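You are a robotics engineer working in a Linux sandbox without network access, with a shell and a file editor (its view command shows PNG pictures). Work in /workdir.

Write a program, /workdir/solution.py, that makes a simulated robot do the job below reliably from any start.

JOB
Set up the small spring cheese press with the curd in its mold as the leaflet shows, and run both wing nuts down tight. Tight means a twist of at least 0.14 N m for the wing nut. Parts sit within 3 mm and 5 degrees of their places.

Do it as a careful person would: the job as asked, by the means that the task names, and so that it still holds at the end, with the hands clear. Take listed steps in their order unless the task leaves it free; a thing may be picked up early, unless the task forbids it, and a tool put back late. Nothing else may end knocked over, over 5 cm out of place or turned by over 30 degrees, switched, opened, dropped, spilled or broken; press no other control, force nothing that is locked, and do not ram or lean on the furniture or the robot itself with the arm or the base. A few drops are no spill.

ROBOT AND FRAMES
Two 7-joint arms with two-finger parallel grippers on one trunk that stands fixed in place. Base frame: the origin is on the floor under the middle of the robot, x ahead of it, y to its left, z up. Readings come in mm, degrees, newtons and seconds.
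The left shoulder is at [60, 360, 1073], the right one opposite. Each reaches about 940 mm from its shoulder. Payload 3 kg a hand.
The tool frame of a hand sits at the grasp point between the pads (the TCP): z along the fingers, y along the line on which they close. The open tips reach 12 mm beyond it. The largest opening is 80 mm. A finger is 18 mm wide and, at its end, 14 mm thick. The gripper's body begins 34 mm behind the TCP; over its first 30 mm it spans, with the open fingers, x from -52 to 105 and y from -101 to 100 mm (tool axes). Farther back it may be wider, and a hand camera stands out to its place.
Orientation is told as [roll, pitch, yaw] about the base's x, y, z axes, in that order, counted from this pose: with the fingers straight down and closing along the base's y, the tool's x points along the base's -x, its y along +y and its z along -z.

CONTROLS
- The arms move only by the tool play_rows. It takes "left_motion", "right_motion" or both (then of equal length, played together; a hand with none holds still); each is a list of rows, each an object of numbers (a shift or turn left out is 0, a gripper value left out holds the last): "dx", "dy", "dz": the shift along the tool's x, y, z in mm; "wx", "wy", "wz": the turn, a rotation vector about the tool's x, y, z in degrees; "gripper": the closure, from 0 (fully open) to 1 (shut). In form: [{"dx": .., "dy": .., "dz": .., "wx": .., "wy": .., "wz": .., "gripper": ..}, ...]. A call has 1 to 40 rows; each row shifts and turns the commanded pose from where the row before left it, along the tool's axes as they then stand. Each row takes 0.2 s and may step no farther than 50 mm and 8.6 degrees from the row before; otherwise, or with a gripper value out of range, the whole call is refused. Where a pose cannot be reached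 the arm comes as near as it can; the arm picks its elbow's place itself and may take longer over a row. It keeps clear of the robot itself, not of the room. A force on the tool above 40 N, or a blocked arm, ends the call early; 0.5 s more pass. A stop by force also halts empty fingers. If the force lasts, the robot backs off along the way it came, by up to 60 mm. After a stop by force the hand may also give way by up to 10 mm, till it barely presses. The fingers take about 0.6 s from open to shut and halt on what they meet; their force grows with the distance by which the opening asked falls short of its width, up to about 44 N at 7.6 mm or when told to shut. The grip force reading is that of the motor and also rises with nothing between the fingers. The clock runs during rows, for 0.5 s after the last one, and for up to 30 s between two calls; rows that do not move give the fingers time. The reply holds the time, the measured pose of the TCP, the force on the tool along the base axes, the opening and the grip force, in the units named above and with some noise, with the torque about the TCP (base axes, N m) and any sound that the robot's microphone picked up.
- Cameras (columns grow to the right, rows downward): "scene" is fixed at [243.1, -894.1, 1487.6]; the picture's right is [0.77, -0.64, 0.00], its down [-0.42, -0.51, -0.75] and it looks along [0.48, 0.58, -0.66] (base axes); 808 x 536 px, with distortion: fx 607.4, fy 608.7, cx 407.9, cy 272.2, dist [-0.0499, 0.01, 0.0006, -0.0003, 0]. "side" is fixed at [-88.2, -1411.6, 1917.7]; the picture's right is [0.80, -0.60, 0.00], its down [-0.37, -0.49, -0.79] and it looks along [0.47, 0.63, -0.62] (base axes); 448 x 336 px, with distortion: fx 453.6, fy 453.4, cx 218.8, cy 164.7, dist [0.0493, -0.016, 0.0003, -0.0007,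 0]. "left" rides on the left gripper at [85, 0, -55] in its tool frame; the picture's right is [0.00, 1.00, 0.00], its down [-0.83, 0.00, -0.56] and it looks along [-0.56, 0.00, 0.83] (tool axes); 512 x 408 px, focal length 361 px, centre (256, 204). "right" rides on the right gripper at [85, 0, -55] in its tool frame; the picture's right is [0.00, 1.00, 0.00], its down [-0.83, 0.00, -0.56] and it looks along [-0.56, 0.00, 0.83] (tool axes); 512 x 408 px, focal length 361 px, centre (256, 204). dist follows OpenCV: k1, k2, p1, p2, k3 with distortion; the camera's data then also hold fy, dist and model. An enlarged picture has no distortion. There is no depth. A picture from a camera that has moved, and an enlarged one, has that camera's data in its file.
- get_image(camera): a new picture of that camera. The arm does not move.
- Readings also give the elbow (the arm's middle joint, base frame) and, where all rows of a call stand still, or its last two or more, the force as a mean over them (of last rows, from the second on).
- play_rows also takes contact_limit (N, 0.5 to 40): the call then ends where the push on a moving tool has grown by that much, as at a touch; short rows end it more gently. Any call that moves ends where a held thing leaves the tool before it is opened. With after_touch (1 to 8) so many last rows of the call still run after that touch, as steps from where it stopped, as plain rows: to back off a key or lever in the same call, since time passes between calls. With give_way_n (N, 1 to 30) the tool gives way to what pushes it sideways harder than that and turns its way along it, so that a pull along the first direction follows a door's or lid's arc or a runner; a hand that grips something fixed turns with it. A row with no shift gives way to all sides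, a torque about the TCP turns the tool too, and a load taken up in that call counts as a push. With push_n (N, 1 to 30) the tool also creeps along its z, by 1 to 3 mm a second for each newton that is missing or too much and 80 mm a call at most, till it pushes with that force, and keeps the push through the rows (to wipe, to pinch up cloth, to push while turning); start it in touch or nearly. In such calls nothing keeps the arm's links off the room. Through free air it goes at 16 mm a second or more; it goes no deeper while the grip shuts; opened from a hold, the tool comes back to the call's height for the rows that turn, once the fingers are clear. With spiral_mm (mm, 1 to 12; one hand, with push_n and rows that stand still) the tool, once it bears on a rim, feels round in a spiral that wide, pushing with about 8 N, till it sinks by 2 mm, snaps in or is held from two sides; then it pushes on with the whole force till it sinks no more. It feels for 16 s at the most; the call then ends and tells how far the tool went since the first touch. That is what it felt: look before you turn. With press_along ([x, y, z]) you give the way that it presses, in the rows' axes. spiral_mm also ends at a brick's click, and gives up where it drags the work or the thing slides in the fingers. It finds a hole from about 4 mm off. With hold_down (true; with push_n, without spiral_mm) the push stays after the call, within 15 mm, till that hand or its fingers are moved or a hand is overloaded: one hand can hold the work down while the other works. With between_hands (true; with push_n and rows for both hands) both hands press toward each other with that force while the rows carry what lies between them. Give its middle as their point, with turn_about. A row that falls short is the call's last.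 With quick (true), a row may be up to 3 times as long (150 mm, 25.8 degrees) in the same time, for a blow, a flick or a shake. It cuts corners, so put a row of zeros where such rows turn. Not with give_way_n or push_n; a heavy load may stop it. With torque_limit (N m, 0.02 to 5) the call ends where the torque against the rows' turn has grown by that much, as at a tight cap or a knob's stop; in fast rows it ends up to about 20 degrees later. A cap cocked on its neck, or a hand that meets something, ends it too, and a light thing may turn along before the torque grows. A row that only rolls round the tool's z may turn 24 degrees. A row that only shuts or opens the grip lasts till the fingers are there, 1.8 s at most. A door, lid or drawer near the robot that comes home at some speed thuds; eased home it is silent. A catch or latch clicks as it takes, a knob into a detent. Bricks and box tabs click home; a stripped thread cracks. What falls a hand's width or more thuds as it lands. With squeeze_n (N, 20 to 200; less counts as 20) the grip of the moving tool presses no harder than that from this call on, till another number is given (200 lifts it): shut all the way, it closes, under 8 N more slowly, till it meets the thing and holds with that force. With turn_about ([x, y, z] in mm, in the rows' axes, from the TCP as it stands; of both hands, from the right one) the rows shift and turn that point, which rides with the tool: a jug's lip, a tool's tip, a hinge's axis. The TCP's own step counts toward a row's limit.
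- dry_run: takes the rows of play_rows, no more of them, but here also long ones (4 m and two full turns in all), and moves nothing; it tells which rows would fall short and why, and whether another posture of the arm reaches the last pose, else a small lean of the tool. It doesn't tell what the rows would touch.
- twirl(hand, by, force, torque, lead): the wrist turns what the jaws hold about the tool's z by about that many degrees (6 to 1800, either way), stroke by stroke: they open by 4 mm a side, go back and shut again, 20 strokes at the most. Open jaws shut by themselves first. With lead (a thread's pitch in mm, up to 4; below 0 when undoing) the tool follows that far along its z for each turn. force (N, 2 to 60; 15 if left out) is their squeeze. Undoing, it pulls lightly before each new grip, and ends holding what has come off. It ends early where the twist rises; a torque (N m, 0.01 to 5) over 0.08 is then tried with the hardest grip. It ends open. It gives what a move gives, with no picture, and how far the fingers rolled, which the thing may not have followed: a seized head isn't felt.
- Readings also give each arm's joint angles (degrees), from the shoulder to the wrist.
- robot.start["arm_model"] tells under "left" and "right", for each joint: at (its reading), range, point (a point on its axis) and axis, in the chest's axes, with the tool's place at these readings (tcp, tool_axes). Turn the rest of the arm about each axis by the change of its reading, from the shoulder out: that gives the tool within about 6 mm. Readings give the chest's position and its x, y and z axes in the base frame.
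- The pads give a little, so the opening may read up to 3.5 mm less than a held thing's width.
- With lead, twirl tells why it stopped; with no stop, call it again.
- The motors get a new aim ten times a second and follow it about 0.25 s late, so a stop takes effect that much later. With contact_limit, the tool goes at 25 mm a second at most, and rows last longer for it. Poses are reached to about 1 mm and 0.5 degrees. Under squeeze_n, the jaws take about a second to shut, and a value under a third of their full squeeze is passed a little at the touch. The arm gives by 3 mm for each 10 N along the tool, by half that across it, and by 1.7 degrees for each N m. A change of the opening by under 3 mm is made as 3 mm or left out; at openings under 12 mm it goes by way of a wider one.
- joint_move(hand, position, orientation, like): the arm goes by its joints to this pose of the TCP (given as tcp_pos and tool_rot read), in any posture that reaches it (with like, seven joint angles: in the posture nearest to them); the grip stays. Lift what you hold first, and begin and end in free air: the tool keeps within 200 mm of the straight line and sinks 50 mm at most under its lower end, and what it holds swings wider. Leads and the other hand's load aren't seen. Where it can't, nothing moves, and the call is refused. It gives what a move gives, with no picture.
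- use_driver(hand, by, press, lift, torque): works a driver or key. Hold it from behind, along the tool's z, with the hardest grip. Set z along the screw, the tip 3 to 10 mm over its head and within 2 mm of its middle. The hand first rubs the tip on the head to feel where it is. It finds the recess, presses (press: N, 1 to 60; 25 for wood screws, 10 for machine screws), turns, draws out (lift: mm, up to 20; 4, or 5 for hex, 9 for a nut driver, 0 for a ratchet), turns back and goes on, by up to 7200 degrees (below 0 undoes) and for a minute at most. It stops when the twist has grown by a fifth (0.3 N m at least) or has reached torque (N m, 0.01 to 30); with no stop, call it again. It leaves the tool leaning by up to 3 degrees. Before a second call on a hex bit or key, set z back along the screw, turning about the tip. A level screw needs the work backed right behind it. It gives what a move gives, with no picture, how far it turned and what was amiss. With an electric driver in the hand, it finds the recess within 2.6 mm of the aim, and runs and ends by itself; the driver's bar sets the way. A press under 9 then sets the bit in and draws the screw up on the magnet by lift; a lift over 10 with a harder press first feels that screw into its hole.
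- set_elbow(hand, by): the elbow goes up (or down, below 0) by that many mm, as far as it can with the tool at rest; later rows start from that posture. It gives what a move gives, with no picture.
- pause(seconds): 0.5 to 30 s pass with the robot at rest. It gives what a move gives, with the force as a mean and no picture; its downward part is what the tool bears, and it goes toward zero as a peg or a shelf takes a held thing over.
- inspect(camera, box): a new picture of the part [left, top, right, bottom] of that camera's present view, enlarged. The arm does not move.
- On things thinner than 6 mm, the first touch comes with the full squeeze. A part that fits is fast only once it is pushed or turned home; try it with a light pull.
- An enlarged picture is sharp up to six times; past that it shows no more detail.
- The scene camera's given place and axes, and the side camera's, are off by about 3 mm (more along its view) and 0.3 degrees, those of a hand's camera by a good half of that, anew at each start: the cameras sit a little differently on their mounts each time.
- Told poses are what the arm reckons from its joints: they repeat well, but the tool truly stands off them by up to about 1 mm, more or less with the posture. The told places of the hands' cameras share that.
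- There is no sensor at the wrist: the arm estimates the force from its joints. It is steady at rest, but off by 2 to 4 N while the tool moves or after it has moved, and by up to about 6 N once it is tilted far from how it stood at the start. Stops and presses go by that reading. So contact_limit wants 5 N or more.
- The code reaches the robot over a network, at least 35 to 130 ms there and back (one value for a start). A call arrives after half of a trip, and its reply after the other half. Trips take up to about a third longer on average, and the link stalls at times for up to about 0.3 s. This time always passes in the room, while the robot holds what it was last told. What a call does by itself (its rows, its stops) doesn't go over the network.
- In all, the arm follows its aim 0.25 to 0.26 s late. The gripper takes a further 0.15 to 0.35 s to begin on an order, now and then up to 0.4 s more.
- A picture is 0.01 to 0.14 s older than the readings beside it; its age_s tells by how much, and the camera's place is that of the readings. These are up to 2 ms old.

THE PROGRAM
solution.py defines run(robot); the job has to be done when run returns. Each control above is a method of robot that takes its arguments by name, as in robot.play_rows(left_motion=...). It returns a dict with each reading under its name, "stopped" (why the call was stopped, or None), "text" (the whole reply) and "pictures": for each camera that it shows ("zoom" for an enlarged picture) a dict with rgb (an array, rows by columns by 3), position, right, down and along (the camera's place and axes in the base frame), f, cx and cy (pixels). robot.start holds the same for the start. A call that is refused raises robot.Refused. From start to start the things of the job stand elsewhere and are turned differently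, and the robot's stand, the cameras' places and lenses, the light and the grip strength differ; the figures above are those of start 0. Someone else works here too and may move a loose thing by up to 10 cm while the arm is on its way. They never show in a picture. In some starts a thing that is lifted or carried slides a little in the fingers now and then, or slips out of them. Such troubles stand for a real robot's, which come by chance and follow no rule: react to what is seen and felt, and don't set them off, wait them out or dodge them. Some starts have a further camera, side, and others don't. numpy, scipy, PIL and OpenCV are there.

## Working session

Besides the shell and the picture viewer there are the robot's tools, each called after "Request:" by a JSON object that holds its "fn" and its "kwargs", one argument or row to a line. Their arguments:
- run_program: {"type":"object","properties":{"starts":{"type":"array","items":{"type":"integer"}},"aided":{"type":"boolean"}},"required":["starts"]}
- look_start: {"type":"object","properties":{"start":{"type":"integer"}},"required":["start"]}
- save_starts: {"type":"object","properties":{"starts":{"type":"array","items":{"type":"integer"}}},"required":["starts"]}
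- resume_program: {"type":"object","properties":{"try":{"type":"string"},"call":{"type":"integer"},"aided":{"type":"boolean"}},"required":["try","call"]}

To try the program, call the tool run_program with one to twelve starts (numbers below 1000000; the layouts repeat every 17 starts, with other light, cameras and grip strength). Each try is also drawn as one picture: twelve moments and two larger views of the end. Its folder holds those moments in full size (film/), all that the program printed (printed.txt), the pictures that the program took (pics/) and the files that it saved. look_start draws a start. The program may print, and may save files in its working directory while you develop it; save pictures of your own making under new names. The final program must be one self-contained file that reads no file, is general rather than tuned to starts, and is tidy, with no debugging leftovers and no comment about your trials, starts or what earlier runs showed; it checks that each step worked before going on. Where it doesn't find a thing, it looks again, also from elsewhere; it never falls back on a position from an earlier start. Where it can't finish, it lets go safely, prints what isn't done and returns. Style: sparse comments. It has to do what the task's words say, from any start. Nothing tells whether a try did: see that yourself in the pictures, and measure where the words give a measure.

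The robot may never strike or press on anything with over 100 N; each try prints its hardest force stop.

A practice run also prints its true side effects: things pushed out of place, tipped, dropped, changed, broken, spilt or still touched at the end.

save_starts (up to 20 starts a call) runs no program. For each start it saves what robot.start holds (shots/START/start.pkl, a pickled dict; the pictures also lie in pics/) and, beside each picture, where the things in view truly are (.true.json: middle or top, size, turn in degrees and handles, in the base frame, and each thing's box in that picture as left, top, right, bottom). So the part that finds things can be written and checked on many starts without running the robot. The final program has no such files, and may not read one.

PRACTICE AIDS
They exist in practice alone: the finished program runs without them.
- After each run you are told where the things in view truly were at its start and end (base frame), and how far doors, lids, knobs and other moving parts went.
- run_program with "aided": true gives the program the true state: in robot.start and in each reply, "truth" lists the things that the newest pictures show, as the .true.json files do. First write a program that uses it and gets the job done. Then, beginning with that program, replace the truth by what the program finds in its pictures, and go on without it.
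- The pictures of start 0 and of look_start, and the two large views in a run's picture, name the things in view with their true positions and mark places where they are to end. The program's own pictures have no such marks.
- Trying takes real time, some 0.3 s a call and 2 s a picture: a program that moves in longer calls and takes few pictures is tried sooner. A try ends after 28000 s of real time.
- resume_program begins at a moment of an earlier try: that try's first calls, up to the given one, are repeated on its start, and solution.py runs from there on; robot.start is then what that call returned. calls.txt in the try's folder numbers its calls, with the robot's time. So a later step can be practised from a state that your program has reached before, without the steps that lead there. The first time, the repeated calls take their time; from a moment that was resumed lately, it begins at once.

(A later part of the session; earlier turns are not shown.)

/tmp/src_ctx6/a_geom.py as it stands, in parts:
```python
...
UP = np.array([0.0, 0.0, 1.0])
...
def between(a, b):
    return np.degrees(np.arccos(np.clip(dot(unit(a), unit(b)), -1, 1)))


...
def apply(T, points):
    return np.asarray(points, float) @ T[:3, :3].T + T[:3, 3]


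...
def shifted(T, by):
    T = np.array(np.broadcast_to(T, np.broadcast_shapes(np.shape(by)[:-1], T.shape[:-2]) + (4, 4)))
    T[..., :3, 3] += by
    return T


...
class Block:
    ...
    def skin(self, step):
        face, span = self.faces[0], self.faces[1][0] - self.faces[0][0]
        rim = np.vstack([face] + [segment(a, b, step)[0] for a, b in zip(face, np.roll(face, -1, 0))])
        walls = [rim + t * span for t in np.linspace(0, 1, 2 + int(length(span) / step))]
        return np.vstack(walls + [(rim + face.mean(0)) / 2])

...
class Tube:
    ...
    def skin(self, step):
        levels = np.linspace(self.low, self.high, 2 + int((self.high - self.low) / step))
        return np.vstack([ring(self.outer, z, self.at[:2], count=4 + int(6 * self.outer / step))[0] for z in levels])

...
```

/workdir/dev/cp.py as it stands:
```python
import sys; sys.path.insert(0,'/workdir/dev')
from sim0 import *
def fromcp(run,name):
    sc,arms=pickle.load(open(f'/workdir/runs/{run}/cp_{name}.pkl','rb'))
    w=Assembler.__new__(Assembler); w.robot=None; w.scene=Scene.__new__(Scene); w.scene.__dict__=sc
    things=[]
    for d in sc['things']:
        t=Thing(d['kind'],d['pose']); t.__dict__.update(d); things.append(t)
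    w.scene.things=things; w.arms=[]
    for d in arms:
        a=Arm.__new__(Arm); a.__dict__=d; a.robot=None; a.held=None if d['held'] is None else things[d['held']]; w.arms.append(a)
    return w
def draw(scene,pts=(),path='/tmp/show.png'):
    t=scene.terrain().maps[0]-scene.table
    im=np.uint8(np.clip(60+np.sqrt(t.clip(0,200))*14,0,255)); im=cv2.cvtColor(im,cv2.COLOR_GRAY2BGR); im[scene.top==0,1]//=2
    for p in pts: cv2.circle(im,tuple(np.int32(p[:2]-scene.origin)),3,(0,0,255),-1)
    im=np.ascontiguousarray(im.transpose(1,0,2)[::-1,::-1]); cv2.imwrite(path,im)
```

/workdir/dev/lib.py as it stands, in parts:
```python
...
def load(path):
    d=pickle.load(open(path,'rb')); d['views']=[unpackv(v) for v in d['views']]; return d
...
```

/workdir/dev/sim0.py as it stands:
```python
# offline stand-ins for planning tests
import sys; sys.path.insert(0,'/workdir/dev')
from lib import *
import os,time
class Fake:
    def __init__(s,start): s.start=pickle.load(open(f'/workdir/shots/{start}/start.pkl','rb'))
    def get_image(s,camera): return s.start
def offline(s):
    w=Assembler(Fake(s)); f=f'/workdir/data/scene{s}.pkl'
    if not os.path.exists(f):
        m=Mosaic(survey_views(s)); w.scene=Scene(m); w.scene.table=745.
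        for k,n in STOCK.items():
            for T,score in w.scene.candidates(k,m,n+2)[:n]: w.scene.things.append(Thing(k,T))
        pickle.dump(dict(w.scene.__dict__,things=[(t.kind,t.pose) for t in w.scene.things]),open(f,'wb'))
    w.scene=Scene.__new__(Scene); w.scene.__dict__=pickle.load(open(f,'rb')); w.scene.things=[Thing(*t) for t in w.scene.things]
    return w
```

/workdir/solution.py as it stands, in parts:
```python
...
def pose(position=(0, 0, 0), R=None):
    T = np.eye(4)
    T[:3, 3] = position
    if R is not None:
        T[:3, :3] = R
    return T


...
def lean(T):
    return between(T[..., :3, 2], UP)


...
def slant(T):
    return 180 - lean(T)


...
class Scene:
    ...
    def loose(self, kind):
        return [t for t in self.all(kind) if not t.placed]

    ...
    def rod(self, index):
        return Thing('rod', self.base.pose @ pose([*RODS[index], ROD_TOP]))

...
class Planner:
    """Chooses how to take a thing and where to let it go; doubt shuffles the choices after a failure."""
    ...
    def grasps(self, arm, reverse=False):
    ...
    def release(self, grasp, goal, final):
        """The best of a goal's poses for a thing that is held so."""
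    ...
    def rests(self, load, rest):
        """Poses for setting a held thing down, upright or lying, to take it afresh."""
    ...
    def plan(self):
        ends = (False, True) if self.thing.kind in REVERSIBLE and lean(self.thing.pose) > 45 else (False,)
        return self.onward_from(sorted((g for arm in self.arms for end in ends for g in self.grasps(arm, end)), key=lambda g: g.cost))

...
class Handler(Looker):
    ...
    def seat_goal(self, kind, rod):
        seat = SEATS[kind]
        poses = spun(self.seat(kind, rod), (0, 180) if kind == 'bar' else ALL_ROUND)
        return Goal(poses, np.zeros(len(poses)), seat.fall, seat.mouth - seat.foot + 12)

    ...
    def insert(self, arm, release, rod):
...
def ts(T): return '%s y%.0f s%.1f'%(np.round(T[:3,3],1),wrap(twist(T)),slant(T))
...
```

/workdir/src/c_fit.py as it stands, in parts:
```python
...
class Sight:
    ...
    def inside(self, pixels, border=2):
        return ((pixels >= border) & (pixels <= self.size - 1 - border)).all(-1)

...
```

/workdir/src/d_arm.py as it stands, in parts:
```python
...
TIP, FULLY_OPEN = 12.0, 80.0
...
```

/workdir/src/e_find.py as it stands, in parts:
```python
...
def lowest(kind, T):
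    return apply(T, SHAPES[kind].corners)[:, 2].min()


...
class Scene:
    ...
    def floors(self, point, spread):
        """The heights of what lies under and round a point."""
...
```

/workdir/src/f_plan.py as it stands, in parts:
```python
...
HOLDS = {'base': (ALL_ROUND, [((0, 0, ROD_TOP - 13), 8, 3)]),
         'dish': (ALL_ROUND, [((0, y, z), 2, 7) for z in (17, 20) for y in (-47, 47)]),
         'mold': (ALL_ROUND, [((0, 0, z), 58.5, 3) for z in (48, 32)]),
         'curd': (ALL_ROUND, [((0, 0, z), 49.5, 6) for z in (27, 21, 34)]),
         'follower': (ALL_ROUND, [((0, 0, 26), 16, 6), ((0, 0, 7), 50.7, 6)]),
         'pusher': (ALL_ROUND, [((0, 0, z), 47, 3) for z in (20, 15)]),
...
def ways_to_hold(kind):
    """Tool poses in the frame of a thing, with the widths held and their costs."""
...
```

```bash
cd /workdir && cat > /tmp/dbg.py <<'E'
import sys; sys.path.insert(0,'/workdir/dev')
from cp import *
w=fromcp('030_start50','washer1'); sc=w.scene
d=load(glob.glob('/workdir/runs/030_start50/d/094_*')[0])
t=[t for t in sc.loose('nut') if t.pose[1,3]<-300][0]
t.pose=d['pose']; print(t.pose.round(3))
P=Planner(sc,w.arms,t,w.seat_goal('nut',0)); g,r=P.plan(); print(ts(g.tool),g.cost,r.cost,lean(r.tool@g.load))
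gs=P.grasps(w.arms[1])
for g in gs:
    if g.width>30 and slant(g.tool)>20:
        G=P.rests(g.load,0); r=P.release(g,G,False)
        print('  ',ts(g.tool),'%.1f'%g.cost,len(G.poses),'->','%.1f'%r.cost)
print([sc.rod(i).pose[:3,3] for i in (0,1)])
E
python3 /tmp/dbg.py; diff <(sed -n '/^class Planner/,/^def in_the_way/p' runs/029_start49/solution.py) <(sed -n '/^class Planner/,/^def in_the_way/p' runs/030_start50/solution.py)
```

```text
[[  -0.95   -0.32    0.01  663.57]
 [   0.      0.01    1.   -503.74]
 [  -0.32    0.95   -0.01  765.85]
 [   0.      0.      0.      1.  ]]
[ 663.6 -492.8  770.3] y90 s1.3 1.7025178499913636 1.0252756489430181 92.0
   [ 663.6 -495.7  773.3] y90 s41.3 8.6 0 -> inf
   [ 663.6 -495.5  773.1] y90 s37.3 8.4 0 -> inf
   [ 663.6 -494.9  773. ] y90 s29.3 6.9 0 -> inf
   [ 663.6 -494.7  772.8] y90 s25.3 5.0 0 -> inf
   [ 663.6 -494.4  772.6] y90 s21.3 4.6 0 -> inf
   [ 663.6 -494.4  772.6] y-90 s21.3 5.3 0 -> inf
   [ 663.6 -494.7  772.8] y-90 s25.3 5.7 0 -> inf
   [ 663.6 -494.9  773. ] y-90 s29.3 7.6 0 -> inf
   [ 663.6 -495.5  773.1] y-90 s37.3 9.1 0 -> inf
   [ 663.6 -495.7  773.1] y-90 s41.3 8.6 0 -> inf
   [ 663.6 -496.3  772.5] y-90 s53.3 10.2 0 -> inf
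[array([ 619.  , -182.36,  904.93]), array([ 757.38, -124.48,  904.93])]
98c98
<     @functools.lru_cache(None)
---
>     @functools.lru_cache(2)
```

```bash
cd /workdir && cat > /tmp/dbg.py <<'E'
import sys; sys.path.insert(0,'/workdir/dev')
from cp import *
w=fromcp('030_start50','washer1'); sc=w.scene
d=load(glob.glob('/workdir/runs/030_start50/d/094_*')[0])
t=[t for t in sc.loose('nut') if t.pose[1,3]<-300][0]
t.pose=shifted(d['pose'],(30,100,-0.4)); print('low',lowest('nut',t.pose),sc.floors(t.middle,0)[0])
def purch(load,width):
    x,y,z=apply(load,t.shape.skin(2)).T; inside=np.minimum(TIP-z,9-np.abs(x))
    return min(inside[np.abs(side*y-width/2)<4].max(initial=0) for side in (-1,1))
Planner.looseness=lambda s,l,w:0
for hold in (((0,0,11),38.5,4.5),((0,0,13),38.5,5),((0,0,14.5),38.5,5)):
    HOLDS['nut']=((90,270),[hold]); ways_to_hold.cache_clear()
    P=Planner(sc,w.arms,t,w.seat_goal('nut',0))
    gs=P.grasps(w.arms[1]); print(hold)
    for g in gs:
        if g.width>30 and g.tool[1,2]<0.05 and round(slant(g.tool))%8<4:
            r=P.release(g,P.rests(g.load,0),False)
            print('  ',ts(g.tool),'%.1f purchase %.1f'%(g.cost,purch(g.load,g.width)),'->','%.1f'%r.cost, '' if r.tool is None else '%s %.0f'%(ts(r.tool),lean(r.tool@g.load)))
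import re
for r in ('030_start47','030_start50','029_start62','028_start45','026_start6'):
    out=[]
    for f in sorted(glob.glob(f'/workdir/runs/{r}/d/*rec_nut*')):
        d=pickle.load(open(f,'rb'))
        if 70<lean(d['pose'])<110: out.append(round(between(d['pose'][:3,0],UP)-90))
    print(r,out)
E
python3 /tmp/dbg.py
```

```text
low 756.9318633917081 757.8387655736401
((0, 0, 11), 38.5, 4.5)
   [ 693.6 -392.8  770.3] y90 s1.3 1.1 purchase 4.0 -> inf 
   [ 693.6 -392.5  770.6] y90 s2.7 1.1 purchase 3.5 -> inf 
   [ 693.6 -391.9  771.6] y90 s10.7 1.4 purchase 2.5 -> inf 
   [ 693.7 -391.3  772.4] y90 s18.7 1.8 purchase 2.4 -> inf 
   [ 693.7 -390.7  772.9] y90 s26.7 2.3 purchase 1.8 -> inf 
   [ 693.7 -390.2  773.1] y90 s34.7 2.8 purchase 1.9 -> 2.3 [ 672.  -350.8  777. ] y150 s32.0 24
   [ 693.6 -392.5  770.6] y-90 s2.7 2.5 purchase 3.5 -> inf 
   [ 693.6 -392.8  770.3] y-90 s1.3 2.1 purchase 4.0 -> inf 
((0, 0, 13), 38.5, 5)
   [ 693.7 -390.8  770.3] y90 s1.3 1.1 purchase 3.6 -> inf 
   [ 693.7 -390.5  770.6] y90 s2.7 1.1 purchase 3.4 -> inf 
   [ 693.7 -389.8  771.6] y90 s10.7 1.3 purchase 2.7 -> inf 
   [ 693.7 -389.1  772.4] y90 s18.7 1.6 purchase 2.4 -> inf 
   [ 693.7 -388.5  772.9] y90 s26.7 2.1 purchase 1.9 -> inf 
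   [ 693.7 -387.9  773.1] y90 s34.7 2.6 purchase 1.9 -> 2.3 [ 671.2 -350.3  779.1] y150 s32.0 24
   [ 693.7 -387.3  773.1] y90 s42.7 4.2 purchase 1.9 -> 1.8 [ 671.  -352.   778.3] y135 s32.0 16
   [ 693.7 -390.5  770.6] y-90 s2.7 2.5 purchase 3.4 -> inf 
   [ 693.7 -390.8  770.3] y-90 s1.3 2.0 purchase 3.6 -> inf 
((0, 0, 14.5), 38.5, 5)
   [ 693.7 -389.3  770.3] y90 s1.3 2.1 purchase 3.6 -> inf 
   [ 693.7 -389.   770.6] y90 s2.7 2.1 purchase 3.3 -> inf 
   [ 693.7 -388.3  771.6] y90 s10.7 2.3 purchase 2.9 -> inf 
   [ 693.7 -387.6  772.4] y90 s18.7 2.7 purchase 2.5 -> inf 
   [ 693.7 -387.   772.9] y90 s26.7 3.1 purchase 2.3 -> inf 
   [ 693.7 -386.4  773.1] y90 s34.7 3.6 purchase 2.3 -> 2.3 [ 670.7 -350.   780.5] y150 s32.0 24
   [ 693.7 -385.8  773.1] y90 s42.7 4.2 purchase 1.5 -> 1.8 [ 670.8 -351.7  779.7] y135 s32.0 16
   [ 693.7 -389.   770.6] y-90 s2.7 3.5 purchase 3.3 -> inf 
   [ 693.7 -389.3  770.3] y-90 s1.3 3.1 purchase 3.6 -> inf 
030_start47 [1, 0, 0, 0, -19, -20, -19, -19, -19, -19, -19, -19, -19, -19, -19, -19, -19, -19, -19, -19, -19, -19, -19, -19, -19, -19, -19, -20, -19, -19, -19, -19, -19, -19, 18, 19, 19, 19, 19, 19, 19, 19, 19, 19, -19, -19, -19, 19, 19, 19, 19, 19, 19, 19, 19, 19, 19, 19, 19, 19, 19, 19, 19, 19, 19, -18, -18, -19, -19, -18, -18, -18]
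030_start50 [-22, -23, -19, -19, 18, 18, 18, 18, 18, 18, 18, 18, -20, 18, 19, 18, 17, 17, 19, 18, 18, 19, 19, 19]
029_start62 [-19, -19, -19, -19, 0, 18, 19, -19, -19]
028_start45 [19, 19, 18, 19]
026_start6 [0, -19, 0, 19, 19, -20, -17, -19]
```

```bash
cd /workdir; wc src/*.py; cat src/f_plan.py
```

```text
   243   1097   8690 src/a_geom.py
    88    755   5512 src/b_parts.py
   158    917   7374 src/c_fit.py
   243   1418  11844 src/d_arm.py
   302   1872  15321 src/e_find.py
   285   2224  17596 src/f_plan.py
   205   1197  10367 src/g_look.py
   278   1652  14528 src/h_work.py
   196    970   8997 src/i_job.py
  1998  12102 100229 total


# ---------------------------------------------------------------- planning

ALL_ROUND = tuple(range(0, 360, 15))

# The turns at which the jaws may close on each thing, and its holds: the point pinched, the width there, its depth on the pads.
HOLDS = {'base': (ALL_ROUND, [((0, 0, ROD_TOP - 13), 8, 3)]),
         'dish': (ALL_ROUND, [((0, y, z), 2, 7) for z in (17, 20) for y in (-47, 47)]),
         'mold': (ALL_ROUND, [((0, 0, z), 58.5, 3) for z in (48, 32)]),
         'curd': (ALL_ROUND, [((0, 0, z), 49.5, 6) for z in (27, 21, 34)]),
         'follower': (ALL_ROUND, [((0, 0, 26), 16, 6), ((0, 0, 7), 50.7, 6)]),
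         'pusher': (ALL_ROUND, [((0, 0, z), 47, 3) for z in (20, 15)]),
         'bar': ((0, 180), [((x, 0, 7.5), 32, 5.5) for x in (0, -15, 15)]),
         'cup': (ALL_ROUND, [((0, 0, 6), 25, 7)]),
         'spring': (ALL_ROUND, [((0, 0, z), 16.6, 5) for z in (20, 14)]),
         'washer': (ALL_ROUND, [((0, 0, 1.25), 25, 8.5)]),
         'nut': ((90, 270), [((0, 0, 11), 38.5, 4.5)])}
# Things that lie may also be taken by their ends: the middle between these, the width there and the depth on the pads.
ENDS = {'mold': (30, 60, 0), 'curd': (21, 42, 0), 'pusher': (15, 30, 0), 'cup': (5.5, 11, 4), 'spring': (14, 28, 5), 'nut': (7.2, 14.4, 5)}
SHOVE, TRAIL = 45, 160

Grasp = collections.namedtuple('Grasp', 'cost arm tool load width opening')
Release = collections.namedtuple('Release', 'cost tool fall final')
# Poses where a thing is to go, their costs, how far it may be let fall there, and from what height it comes down.
Goal = collections.namedtuple('Goal', 'poses costs fall rise')


def spun(T, angles):
    return T @ np.array([pose(R=turn(UP, a)) for a in angles])


def plumb_strain(arm, points):
    return arm.strain(shifted(spun(pose(R=tool_axes(0)), (0, 120, 240)), points[..., None, :])).min(-1)


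@functools.lru_cache(None)
def ways_to_hold(kind):
    """Tool poses in the frame of a thing, with the widths held and their costs."""
    spins, holds = HOLDS[kind]
    axis = pose([*RODS[0], 0]) if kind == 'base' else pose()
    holds = [(spun(axis, spins) @ pose(pinch), width, depth, 0.3 * rank) for rank, (pinch, width, depth) in enumerate(holds)]
    if kind in ENDS:
        middle, width, depth = ENDS[kind]
        holds.append((np.array([pose(middle * UP, turn([1, 0, 0], a)) for a in (-90, 90)]), width, depth, 1.5))
    skin, ways = SHAPES[kind].skin(3), []
    for (frames, width, depth, cost), pitch in itertools.product(holds, range(-180, 180, 4)):
        tools = frames @ pose(R=tool_axes(0, pitch)) @ pose([0, 0, -depth])
        points = apply(inverse(tools[0]), skin)
        if PALM.distance(points).min() > 3 and fingers(round(width + 14)).distance(points).min() > 1:
            ways.append((tools, width, cost))
    return ways


def squared_up(thing):
    """A thing's pose, turned about its own axis so that level jaws are among the ways to hold it."""
    T, axis = thing.pose, thing.pose[:3, 2]
    if 10 < lean(T) < 170 and (thing.shape.round or 50 < lean(T) < 130):
        level = unit(np.cross(UP, axis))
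        level *= 1 if level @ T[:3, 0] > 0 else -1
        if thing.shape.round or between(level, T[:3, 0]) < 30:
            return pose(T[:3, 3], np.c_[level, np.cross(axis, level), axis])
    return T


class Planner:
    """Chooses how to take a thing and where to let it go; doubt shuffles the choices after a failure."""

    def __init__(self, scene, arms, thing, goal, doubt=0.0):
        self.scene, self.arms, self.thing, self.goal, self.doubt = scene, arms, thing, goal, doubt
        self.terrain = scene.terrain(without=[thing])
        self.ends = [T[:3, 3] for T in (goal.poses[:1] if goal else [t.pose for t in scene.reserved[-1:]])]
        self.random = np.random.default_rng(int(100 * doubt))

    def jitter(self, costs):
        return costs + self.doubt * self.random.random(np.shape(costs))

    def looseness(self, load, width):
        """The cost of catching the thing only with the rim of a pad."""
        x, y, z = apply(load, self.thing.shape.skin(2)).T
        inside = np.minimum(TIP - z, 9 - np.abs(x))
        purchase = min(inside[np.abs(side * y - width / 2) < 4].max(initial=0) for side in (-1, 1))
        return max(5 - purchase, 0) ** 2 if purchase > 2.5 else np.inf

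    def grasps(self, arm, reverse=False):
        flip = pose(self.thing.shape.height * UP, turn([1, 0, 0], 180)) if reverse else pose()
        frame, found = squared_up(self.thing) @ flip, []
        way = min(length(arm.tool[:3, 3] - self.thing.middle) / 400, 1.2)
        for tools, width, cost in ways_to_hold(self.thing.kind):
            tools = frame @ tools
            tools = tools[(slant(tools) < 55) & (np.abs(tools[:, 2, 1]) < 0.4)]
            costs = cost + arm.strain(tools) + (slant(tools) / 45) ** 2 + (tools[:, 2, 1] / 0.25) ** 2 + apart(tools, arm.tool) / 150 + way
            costs += sum(4 * (tools[:, :3, 1] @ dent) ** 2 for dent in self.thing.dents)
            tools, costs = tools[np.isfinite(costs)], self.jitter(costs[np.isfinite(costs)])
            options = []
            for spare in (14, 7) if len(tools) else ():
                widths = [width, min(width + spare, FULLY_OPEN)]
                lift = np.maximum(0.3 - self.terrain.headroom(arm, tools, widths), 0)
                cramped = self.terrain.headroom(arm, tools, widths, 3) + lift < 0
                total = np.where(lift < 4.2, costs + 0.06 * lift ** 2 + cramped + (spare < 10), np.inf)
                i = total.argmin()
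                tool = raised(tools[i], lift[i])
                load = inverse(tool) @ self.thing.pose @ flip
                if np.isfinite(total[i]):
                    options.append(Grasp(total[i] + self.looseness(load, width), arm, tool, load, *widths))
            found += sorted((g for g in options if np.isfinite(g.cost)), key=lambda g: g.cost)[:1]
        return found

    def release(self, grasp, goal, final):
        """The best of a goal's poses for a thing that is held so."""
        arm, width, tools = grasp.arm, grasp.width, goal.poses @ inverse(grasp.load)
        costs = goal.costs + np.maximum(arm.strain(tools), arm.strain(raised(tools, goal.rise))) + (slant(tools) / 40) ** 2
        if final:
            costs += apart(tools, grasp.tool) / 400 if arm.sighted is None else np.minimum(apart(tools, arm.sighted) / 40, 1.2)
        if final and self.thing.kind == 'nut':
            turned = shifted(pose(R=turn(UP, 180)) @ shifted(tools, -self.ends[0]), self.ends[0])
            costs = costs + arm.strain(turned) + np.abs(arm.posture(tools)[2] - 100) / 30 + np.where(slant(tools) > 10, np.inf, slant(tools) / 6)
        costs = np.where(slant(tools) < 66, self.jitter(costs), np.inf)
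        order = np.argsort(costs)[:np.isfinite(costs).sum()]
        best = Release(np.inf, None, 0, final)
        for chunk in np.array_split(order[:1500], 1 + min(len(order), 1500) // 100):
            if not len(chunk) or costs[chunk[0]] > best.cost:
                break
            widths = [width, min(width + 8, FULLY_OPEN)]
            fall = np.maximum(0.8 - self.terrain.headroom(arm, tools[chunk], widths), 0)
            cramped = self.terrain.headroom(arm, tools[chunk], widths, 3) + fall < 0
            total = np.where(fall <= goal.fall, costs[chunk] + fall / goal.fall + 0.5 * cramped, np.inf)
            i = total.argmin()
            if total[i] < best.cost:
                best = Release(total[i], tools[chunk[i]], fall[i], final)
        return best

    def spots(self):
        """Flat, free places on the table and the boards, with their costs."""
        terrain, size = self.scene.terrain([self.thing], self.scene.reserved), self.thing.shape.radius
        rows, columns = self.scene.top.shape
        points = np.stack(np.meshgrid(np.arange(0, columns, 12), np.arange(0, rows, 12), [0.0]), -1).reshape(-1, 3)
        points[:, :2] += self.scene.origin
        points[:, 2] = terrain.height(points)
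        lowest = terrain.height(points[:, None] + ring(min(size + 8, 40), 0, count=12)[0]).min(1)
        room, inland = (int(size + 14), 55) if size < 45 else (int(size + 5), 0.8 * size)
        good = (self.scene.inland(points) > inland) & (terrain.height(points, room) < lowest + 1.5)
        points = points[good & (points[:, 2] < self.scene.table + BOARD + 2)]
        costs = (sum(np.linalg.norm(points - p, axis=1) for p in [self.thing.middle] + self.ends) / 400
                 + 3 * np.maximum(1 - self.scene.inland(points) / 110, 0)
                 + (terrain.height(points, 70) > points[:, 2] + 20) + (terrain.height(points, 110) > points[:, 2] + 90))
        costs += np.min([self.onward(points, yaw, 0) for yaw in (0, 180)], axis=0).clip(0, 3)
        order = np.argsort(self.jitter(costs))[:120]
        return points[order], costs[order]

    def onward(self, points, yaw, tilt, terrain=None, last=True):
        """The cost of gripping again at these points; the last grip must be made by an arm that reaches the goal."""
        tools = shifted(pose(R=tool_axes(yaw, tilt)), points + 20 * UP)
        width = min(2 * self.thing.shape.radius + 10, 64)
        costs = []
        for arm in self.arms:
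            onward = sum(plumb_strain(arm, end) for end in self.ends) if last else 0
            blocked = terrain.headroom(arm, tools, [width]) < 0 if terrain else False
            costs.append(np.where(blocked, np.inf, arm.strain(tools) + onward))
        return np.min(costs, axis=0)

    @functools.lru_cache(2)
    def next_grips(self, rest):
        """For each turn and spot, the cost of the next grip on a thing left upright or lying."""
        terrain, free = self.scene.terrain([self.thing], self.scene.reserved), self.thing.shape.round and not rest
        ways = ((0, 46, 0), (180, -30, 0)) if rest else ((0, 0, 0), (0, 28, 1.5)) if free else ((0, 0, 0), (180, 0, 0))
        costs = np.min([[self.onward(self.spots[0], yaw + flip, tilt, terrain, not rest) + toll for yaw in ALL_ROUND]
                        for flip, tilt, toll in ways], axis=0)
        return np.broadcast_to(np.sort(costs, axis=0)[1], costs.shape) if free else costs

    def rests(self, load, rest):
        """Poses for setting a held thing down, upright or lying, to take it afresh."""
        shape = self.thing.shape
        turned = {tilt: pose(R=tool_axes(0, tilt)) @ load for tilt in range(-32, 52, 4)}
        misses = {tilt: np.hypot(lean(T) - rest, 0 if shape.round else 0.4 * (between(T[:3, 0], UP) - 90)) for tilt, T in turned.items()}
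        allowed = 25 if rest else STEADY[self.thing.kind]
        tilts = sorted((t for t in misses if misses[t] < allowed), key=lambda t: (misses[t] / 12) ** 2 + (t / 45) ** 2)[:4]
        poses, costs = [np.zeros((0, 4, 4))], [np.zeros(0)]
        for tilt, yaw in itertools.product(tilts, ALL_ROUND):
            R = tool_axes(yaw, tilt) @ load[:3, :3]
            origin = np.r_[-(R @ shape.middle)[:2], 0.3 - (shape.corners @ R.T)[:, 2].min()]
            poses.append(shifted(pose(origin, R), self.spots[0]))
            next_yaw = bearing(R[:, 2]) if rest else yaw
            costs.append(self.spots[1] + self.next_grips(rest)[round(next_yaw / 15) % 24] + 1.5 * (misses[tilt] / allowed) ** 2)
        return Goal(np.concatenate(poses), np.concatenate(costs), 6.0 if rest else 2.0 + self.doubt, 50)

    def stages(self):
        """Straight to the goal, else stood up on the way, else laid down the better way round."""
        if self.goal:
            yield 0, lambda load: self.goal
        if self.thing.kind != 'base':
            yield 5, lambda load: self.rests(load, 0)
        if self.thing.kind in ENDS and lean(self.thing.pose) > 45:
            yield 11, lambda load: self.rests(load, 90)

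    def onward_from(self, grasps):
        best = np.inf, None, None
        for (toll, goal), grasp in itertools.product(self.stages(), grasps):
            if toll + grasp.cost < best[0]:
                release = self.release(grasp, goal(grasp.load), toll == 0)
                if toll + grasp.cost + release.cost < best[0]:
                    best = toll + grasp.cost + release.cost, grasp, release
        return best[1:]

    def plan(self):
        ends = (False, True) if self.thing.kind in REVERSIBLE and lean(self.thing.pose) > 45 else (False,)
        return self.onward_from(sorted((g for arm in self.arms for end in ends for g in self.grasps(arm, end)), key=lambda g: g.cost))

    def let_go(self, arm):
        return self.onward_from([Grasp(0, arm, arm.tool, arm.load, arm.width, 0)])[1]

    def shove(self):
        """The arm and the ends of a level push with shut fingers that brings the thing into the open."""
        middle, skin = self.thing.middle, apply(self.thing.pose, self.thing.shape.skin(2))
        skin[:, 2] = np.maximum(skin[:, 2], self.terrain.height(skin[skin[:, 2].argmin()]))
        best = np.inf, None
        for way in ALL_ROUND:
            along, across = ((skin - middle) @ heading(way + a) for a in (0, 90))
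            end = middle + SHOVE * heading(way)
            if self.scene.inland(end) < 30 or min(self.terrain.gap(skin + d * heading(way), 0) for d in range(10, SHOVE + 10, 5)) < -3:
                continue
            crowded = np.mean([self.terrain.height(end, int(self.thing.shape.radius) + m) > skin[:, 2].min() + 5 for m in range(0, 30, 5)])
            crowded += max(1 - self.scene.inland(end) / 70, 0)
            line = middle + np.outer(np.linspace(along.min() - 14, along[np.abs(across) < 14].min() - 9 + SHOVE, 12), heading(way))
            for arm, flip, tilt in itertools.product(self.arms, (0, 180), (0, 20)):
                tools = shifted(pose(R=tool_axes(way + flip, tilt)), line)
                tools = raised(tools, 1.5 - self.terrain.headroom(arm, tools, [0]).min())
                bite = skin[np.abs(across) < 10, 2].max() - tools[0, 2, 3] + TIP
                cost = self.jitter(arm.strain(tools).max() + 4 * crowded + 6 / bite + tilt / 20) if bite > 1.5 else np.inf
                if cost < best[0]:
                    best = cost, (arm, tools[0], tools[-1], end)
        return best[1]


def in_the_way(scene, arms, path):
    """The small things that the base would run into, or that would lie too close to its rods to be taken."""
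    for thing in scene.things:
        gaps = [base.distance(apply(thing.pose, thing.shape.corners)).min() for base in path]
        if thing.shape.radius < 30 and min(gaps) < 150:
            planner = Planner(scene, arms, thing, None)
            planner.terrain = scene.terrain([scene.base, thing], path[-1:])
            cramped = gaps[-1] < 150 and (min((g.cost for arm in arms for g in planner.grasps(arm)), default=9) > 4.5
                                          or (thing.kind == 'nut' and lean(thing.pose) > 20))
            if min(gaps) < 20 or cramped:
                yield thing


def site_costs(scene, arms, poses):
    """How hard it is for the arms to work from straight above on the base in each pose."""
    points = apply_all(poses, np.array([(*RODS[0], ROD_TOP), (*RODS[1], ROD_TOP), (0, 0, 60)]))
    strains = np.array([plumb_strain(arm, points) for arm in arms])
    beyond = np.linalg.norm(points[None, ..., :2] - np.array([arm.shoulder[:2] for arm in arms])[:, None, None], axis=-1) / 100
    strains = np.where(np.isfinite(strains), strains, beyond)
    return 2 * strains.sum(-1).min(0) + np.minimum(strains[..., :2].min(-1), 2).sum(0) + np.minimum(strains[..., 2], 1).sum(0)


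def best_haul(scene, arms, doubt):
    """The poses through which to draw the base by its first rod, like a cart, if that brings it to a better place."""
    base, small = scene.base, [t for t in scene.things if t.shape.radius < 30]
    here = site_costs(scene, arms, base.pose[None])[0]
    if here < 2.5:
        return None
    terrain, cluttered = scene.terrain([base] + small), scene.terrain([base])
    xs, ys = (np.arange(0, n, 10) + o for n, o in zip(scene.top.shape[::-1], scene.origin))
    targets = np.stack(np.meshgrid(xs, ys, [scene.table]), -1).reshape(-1, 3)
    outline, share, paths = base.shape.solids[0].skin(20), np.linspace(0, 1, 9), []
    for start in spun(base.pose, (0, 180)):
        rod, front = apply(start, [*RODS[0], 0]), bearing(-start[:3, 0])
        for way in targets[scene.inland(targets) > 50] - rod:
            off = np.radians(wrap(bearing(way) - front))
            if abs(off) < 1.7 and 15 < length(way) < 400:
                yaws = off - 2 * np.arctan(np.tan(off / 2) * np.exp(-length(way) * share / TRAIL))
                moves = np.tile(pose(rod), (len(share), 1, 1))
                moves[:, :3, :3] = Rotation.from_rotvec(np.outer(yaws, UP)).as_matrix()
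                paths.append(shifted(moves @ pose(-rod) @ start, np.outer(share, way)))
    paths = np.array(paths).reshape(-1, len(share), 4, 4)
    swept, sites = apply_all(paths[:, 1:], outline), site_costs(scene, arms, paths[:, -1])
    useful = (sites < here - 1) & (terrain.height(swept, 3).max((1, 2)) < scene.table + 3) & (scene.inland(swept[:, -1]).min(1) > 22)
    paths, swept = paths[useful], swept[useful]
    costs = (sites[useful] + np.linalg.norm((paths[:, -1] - paths[:, 0])[:, :3, 3], axis=1) / 400
             + sum((terrain.height(swept[:, 2:], margin).max(2) > scene.table + 3).mean(1) for margin in (10, 20, 35))
             + 1.5 * (cluttered.height(swept, 25) > terrain.height(swept, 25) + 1).any((1, 2))
             + np.maximum(1 - scene.inland(swept[:, -1]).min(1) / 50, 0) + doubt * np.random.default_rng(0).random(len(paths)))
    return paths[costs.argmin()] if len(paths) else None
```

```bash
cd /workdir; cat src/h_work.py
```

```text
# ---------------------------------------------------------------- handling the parts

# What leads each part into place; the heights over the table of its foot there and where it is first led;
# how far it may be let fall, and how far off centre and aslant it may look once it is seated.
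Seat = collections.namedtuple('Seat', 'guide foot mouth fall play lean')
SEATS = {'dish': Seat('rods', RECESS, SLAB, 1.5, 2.8, 1.6), 'mold': Seat('dish', 20, 27, 2, 3, 3), 'curd': Seat('mold', 20, 80, 46, 5.5, 6),
         'follower': Seat('mold', 62, 80, 6, 3.5, 4.5), 'pusher': Seat('follower', 74, 94, 6, 3.5, 4.5),
         'bar': Seat('rods', 104, ROD_TOP, 8, 3, 3), 'cup': Seat('rod', 118, ROD_TOP, 25, 3, 6),
         'spring': Seat('rod', 120, ROD_TOP, 6, 4, 8), 'washer': Seat('rod', 148, ROD_TOP, 5, 3, 8),
         'nut': Seat('rod', ROD_TOP - 2, ROD_TOP, 1, 3, 6)}
# The curd is only nipped by so much, which should give at least that force; the small parts are squeezed lightly.
CURD_NIP, CURD_FORCE, LIGHT_SQUEEZE, FULL_SQUEEZE = 5.2, 1.7, 20, 200
# Pinched by its wall, the dish looks farther from the camera than it ends up when it is let go.
DISH_SETBACK = np.array([1.6, 0, -0.8])
TRIES, PATIENCE = 9, 4500


class Handler(Looker):
    """Picks things up and puts them down."""

    deadline = PATIENCE

    def carrier(self):
        return next((arm for arm in self.arms if arm.held), None)

    def feel(self, arm):
        """Finds how the held thing sits between the pads."""
        thing = arm.held
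        if arm.width < max(arm.held_width - 5, 1) or arm.squeeze < 0.3:
            raise Trouble(f'the {thing.kind} has left the hand')
        near = apply(arm.load, thing.shape.middle) if thing.shape.radius < 45 else np.array([0, 0, 10.0])
        view = arm.view(apply(arm.tool, near), min(1.15 * thing.shape.radius + 8, 70), past_load=False)
        squash = np.diag([1, arm.squash, 1, 1])
        axes, T = arm.tool[:3, :3], arm.tool @ squash @ arm.load
        starts = [shifted(rotated(T, turn(axes[:, 1], pitch), arm.tool[:3, 3]), axes @ (x, 0, z))
                  for pitch, x, z in itertools.product((0, -15, 15), (0, -4, 4), (0, -4, 4, 9))]
        fits = [Fit(thing.shape, start, [view], (2, 0.4, 2, 3, 6, 3), axes=axes) for start in starts]
        height = apply(T, thing.shape.middle)[2]

        def merit(fit):
            return fit.gain - 0.15 * max(apply(fit.pose, thing.shape.middle)[2] - height - 2, 0) ** 2
        stayed = fits[0].refine(1.0, 0.6, 0.4, 0.25)
        slid = best_fit(fits[1:], (2.0, 1.2, 0.7, 0.4, 0.25), merit)
        fit = slid if merit(slid) > 1.15 * merit(stayed) + 0.2 else stayed
        if fit.score < FAINT:
            raise Trouble(f'the {thing.kind} does not show in the hand')
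        load = np.linalg.inv(arm.tool @ squash) @ fit.pose
        arm.load = pose(load[:3, 3] + (thing.kind == 'dish') * DISH_SETBACK, Rotation.from_matrix(load[:3, :3]).as_matrix())

    def shove(self, thing, doubt):
        push = Planner(self.scene, self.arms, thing, None, doubt).shove()
        if not push:
            raise Trouble(f'no hand can take the {thing.kind} where it lies')
        arm, start, stop, end = push
        self.travel(arm, raised(start, 45))
        arm.grip(0)
        arm.settle(raised(start, 20))
        if arm.lower(start[2, 3]):
            arm.follow(arm.track([shifted(arm.aim, (stop - start)[:3, 3])], 4), contact_limit=10)
            thing.pose = shifted(thing.pose, end - thing.middle)
        arm.move(raised(shifted(arm.aim, 3 * unit((start - stop)[:3, 3])), 45))
        arm.grip(FULLY_OPEN)

    def size_up(self, thing, goal, doubt):
        """Looks at a thing from where the hand will come, until the way to take it is settled."""
        grasp = Planner(self.scene, self.arms, thing, goal(), doubt).plan()[0]
        for looks in range(6):
            views = self.examine(thing, grasp.arm, grasp.tool[:3, :3]) if grasp else self.examine(thing)
            self.recognise(thing, views)
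            before, grasp = grasp, Planner(self.scene, self.arms, thing, goal(), doubt).plan()[0]
            if not grasp:
                self.shove(thing, doubt)
            elif before and grasp.arm is before.arm and (looks or apart(grasp.tool, before.tool) < 20):
                return grasp, views
        raise Trouble(f'no hand can take the {thing.kind} where it lies')

    def close_on(self, thing, grasp):
        """Shuts the jaws and tells whether they have the thing; the curd holds badly where it has been dented."""
        arm = grasp.arm
        if thing.kind != 'curd':
            arm.grip(0, squeeze_n=LIGHT_SQUEEZE if thing.shape.radius < 25 else FULL_SQUEEZE)
            arm.squash = 1.0
            return -min(4.5, grasp.width / 2) < arm.width - grasp.width < 2.5
        arm.grip(grasp.width - CURD_NIP - min(len(thing.dents), 2), squeeze_n=FULL_SQUEEZE)
        arm.rest(1.0)
        arm.squash = min((arm.width + 1) / grasp.width, 1.0)
        if arm.squeeze < CURD_FORCE:
            thing.dents.append(arm.tool[:3, 1])
        return arm.squeeze >= CURD_FORCE or len(thing.dents) > 2

    def take(self, thing, goal, doubt):
        grasp, views = self.size_up(thing, goal, doubt)
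        arm, seen = grasp.arm, grasp.tool @ grasp.load
        thing.pose = seen
        clear = np.clip(apply(seen, thing.shape.corners)[:, 2].max() - grasp.tool[2, 3] + 20, 12, 45)
        self.travel(arm, raised(grasp.tool, clear + 25))
        if thing.kind != 'base':
            self.confirm(thing, views + [self.picture(arm, thing)])
        tool = shifted(grasp.tool, thing.middle - apply(seen, thing.shape.middle))
        arm.grip(grasp.opening)
        arm.settle(raised(tool, clear))
        if not arm.lower(tool[2, 3]) and arm.tool[2, 3] > tool[2, 3] + min(2.5 + 2 * doubt, 5):
            raise Trouble(f'the fingers met something on the way to the {thing.kind}')
        if not self.close_on(thing, grasp):
            arm.grip(grasp.opening)
            raise Trouble(f'the jaws did not close on the {thing.kind} as they should')
        arm.held, arm.load, arm.held_width, arm.source = thing, inverse(arm.tool) @ thing.pose, arm.width, tool
        arm.load[1, 3] -= (inverse(arm.tool) @ tool)[1, 3]
        return arm

    def pick_up(self, thing, goal, doubt):
        arm = self.take(thing, goal, doubt)
        arm.move(raised(arm.aim, 25))
        self.feel(arm)

    def confirm(self, thing, views):
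        """Refines a pose with a last picture that must still show the thing there."""
        fit = Fit(thing.shape, thing.pose, views, (3, 3, 3, 4, 4, 4)).refine(0.7, 0.4, 0.25)
        if Fit(thing.shape, fit.pose, views[-1:], (1, 1, 0.5, 1, 1, 1)).refine(0.4, 0.25).score < 0.5 * fit.score:
            raise Lost(thing)
        thing.pose = fit.pose

    def line_up(self, arm, goal, doubt):
        """Holds a thing just over the place where it is to be let go; if there is none, where it came from."""
        for _ in range(3):
            release = Planner(self.scene, self.arms, arm.held, goal, doubt).let_go(arm) or Release(0, arm.source, 0.5, False)
            place, rise = release.tool @ arm.load, goal.rise if release.final else 20
            self.travel(arm, raised(release.tool, rise))
            self.feel(arm)
            tool = place @ inverse(arm.load)
            if apart(tool, release.tool) < 4 and length((tool - release.tool)[:3, 3]) < 3:
                arm.settle(raised(tool, rise - 8))
                return release._replace(tool=tool)
        raise Trouble(f'the {arm.held.kind} keeps sliding in the fingers')

    def let_go(self, arm, rest=None):
        thing = arm.held
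        thing.pose = arm.tool @ arm.load if rest is None else rest
        arm.held = None
        arm.grip(min(arm.width + 9, FULLY_OPEN))
        arm.move(raised(arm.aim, np.clip(apply(thing.pose, thing.shape.corners)[:, 2].max() - arm.tool[2, 3] + 30, 25, 70)))
        arm.grip(FULLY_OPEN)
        return thing

    def find_guide(self, arm, guide, axes):
        """Looks at the part that leads the next one, and moves what is known of the press to match."""
        views = self.examine(guide, arm, axes)
        starts = [shifted(guide.pose, (x, y, 0)) for x, y in itertools.product((0, -5, 5), repeat=2)]
        fit = best_fit([Fit(guide.shape, T, views, (4, 4, 1.5, 0.5, 0.5, 2)) for T in starts], (2.0, 1.2, 0.7, 0.4, 0.25))
        if fit.score < SEEN:
            raise Lost(self.scene.base)
        return (fit.pose - guide.pose)[:3, 3]

    def find_seat(self, arm, kind, rod, release):
        """Measures where a part is to go, with the hand turned as it will be there, so that its errors cancel."""
        if not (release and release.final) or (arm.sighted is not None and apart(arm.sighted, release.tool) < 28):
            return
        self.forget_seat()
        scene, guide, axes = self.scene, SEATS[kind].guide, release.tool[:3, :3]
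        if guide == 'rods':
            tips = np.array([scene.rod(i).pose[:3, 3] for i in (0, 1)])
            found = tips + [self.find_guide(arm, scene.rod(i), axes) for i in (0, 1)]
            if abs(length(found[1] - found[0]) - length(tips[1] - tips[0])) > 2:
                raise Lost(scene.base)
            turned = turn(UP, bearing(found[1] - found[0]) - bearing(tips[1] - tips[0]))
            scene.move_press(shifted(rotated(pose(), turned, tips.mean(0)), (found - tips).mean(0)))
        else:
            scene.move_press(pose(self.find_guide(arm, scene.rod(rod) if guide == 'rod' else scene.all(guide)[0], axes)))
        arm.sighted = release.tool

    def forget_seat(self):
        for arm in self.arms:
            arm.sighted = None

    def seat(self, kind, rod):
        """The pose in which a part belongs on the press as it stands now."""
        base, seat = self.scene.base.pose, SEATS[kind]
        if seat.guide in STOCK:
            over = self.scene.all(seat.guide)[0].pose[:2, 3]
        else:
            over = (base if rod is None else self.scene.rod(rod).pose)[:2, 3]
        return pose(np.r_[over, base[2, 3] + seat.foot], turn(UP, bearing(base[:3, 0])))

    def seat_goal(self, kind, rod):
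        seat = SEATS[kind]
        poses = spun(self.seat(kind, rod), (0, 180) if kind == 'bar' else ALL_ROUND)
        return Goal(poses, np.zeros(len(poses)), seat.fall, seat.mouth - seat.foot + 12)

    def is_seated(self, thing, rod):
        miss = apply(thing.pose, thing.shape.height * UP) - apply(self.seat(thing.kind, rod), thing.shape.height * UP)
        return length(miss[:2]) < SEATS[thing.kind].play and abs(miss[2]) < (4.5 if thing.kind in ('curd', 'spring') else 3) and lean(thing.pose) < SEATS[thing.kind].lean

    def check_seat(self, thing, rod, arm=None):
        views = self.examine(thing, arm, arm and arm.aim[:3, :3])
        starts = [shifted(thing.pose, by) for by in itertools.product((0, -1.7, 1.7), repeat=3)]
        shaded = thing.kind == 'curd'
        thing.pose, score = identify(thing.kind, starts, views, 0.7, shaded=shaded)
        if score < (FAINT if shaded else SURE) or not self.is_seated(thing, rod):
            self.recognise(thing, views)
        if not self.is_seated(thing, rod):
            raise Trouble(f'the {thing.kind} does not sit right')
        thing.placed = True
        if SEATS[thing.kind].guide == 'rod':
            thing.pose = self.seat(thing.kind, rod)

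    def insert(self, arm, release, rod):
        kind = arm.held.kind
        bottom, mouth = release.tool[2, 3] + np.array([release.fall, SEATS[kind].mouth - SEATS[kind].foot])
        for level in sorted({max(mouth - 4, bottom), bottom}, reverse=True):
            if not arm.lower(level, 8 if level > bottom else 4):
                if arm.tool[2, 3] > max(bottom + 2.5, mouth - 5):
                    raise Trouble(f'the {kind} does not go in')
                break
        self.check_seat(self.let_go(arm, release.tool @ arm.load), rod, arm)

    def set_down(self, arm, release):
        arm.lower(release.tool[2, 3] + release.fall)
        thing = self.let_go(arm)
        self.recognise(thing, self.examine(thing, arm, arm.aim[:3, :3]))

    def recover(self, trouble, search):
        print(f'trying again: {trouble}')
        for arm in self.arms:
            arm.rest(1.0)
            if arm.held:
                try:
                    self.feel(arm)
                except Trouble:
                    lost = arm.held
                    lost.pose = arm.tool @ arm.load
                    lost.pose[2, 3] = self.scene.floors(lost.middle, 0)[0]
                    arm.held, trouble = None, Lost(lost)
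                    arm.grip(arm.held_width + 9)
            if self.scene and self.headroom(arm, arm.aim, 5) < 15:
                arm.move(raised(arm.aim, 20 - self.headroom(arm, arm.aim, 0).clip(-70, 0)))
            if not arm.held:
                arm.grip(FULLY_OPEN)
        if search and isinstance(trouble, Lost):
            self.find_again(trouble.thing)

    def find_again(self, thing):
        scene, was, rod = self.scene, thing.pose, self.scene.nearest_rod(thing)
        if thing.kind in SEATS and not scene.placed(thing.kind, rod) and length((self.seat(thing.kind, rod) - was)[:2, 3]) < 20:
            try:
                thing.pose = self.seat(thing.kind, rod)
                return self.check_seat(thing, rod)
            except Lost:
                pass
        known = scene.things
        scene.things = [t for t in known if t is not thing and not (t.placed and thing.kind == 'base')]
        try:
            self.search(thing.kind, was[:3, 3])
        except Trouble:
            scene.things = known
            raise Lost(thing)
        if thing.kind == 'base':
            found = min(spun(scene.base.pose, (0, 180)), key=lambda T: apart(T, was))
            scene.things = known
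            scene.move_press(found @ inverse(was))

    def persist(self, step, search=True):
        """Repeats a step, told how much has gone wrong so far, until it reports that it is done."""
        failures, trouble = 0, None
        while failures < TRIES:
            if max(arm.time for arm in self.arms) > self.deadline:
                raise Stuck('it takes too long')
            try:
                if trouble:
                    self.recover(trouble, search)
                trouble = None
                if step(0.6 * failures):
                    return
                failures += 0.25
            except Trouble as error:
                failures, trouble = failures + 1, error
        raise Stuck(trouble or 'there is no headway')
```

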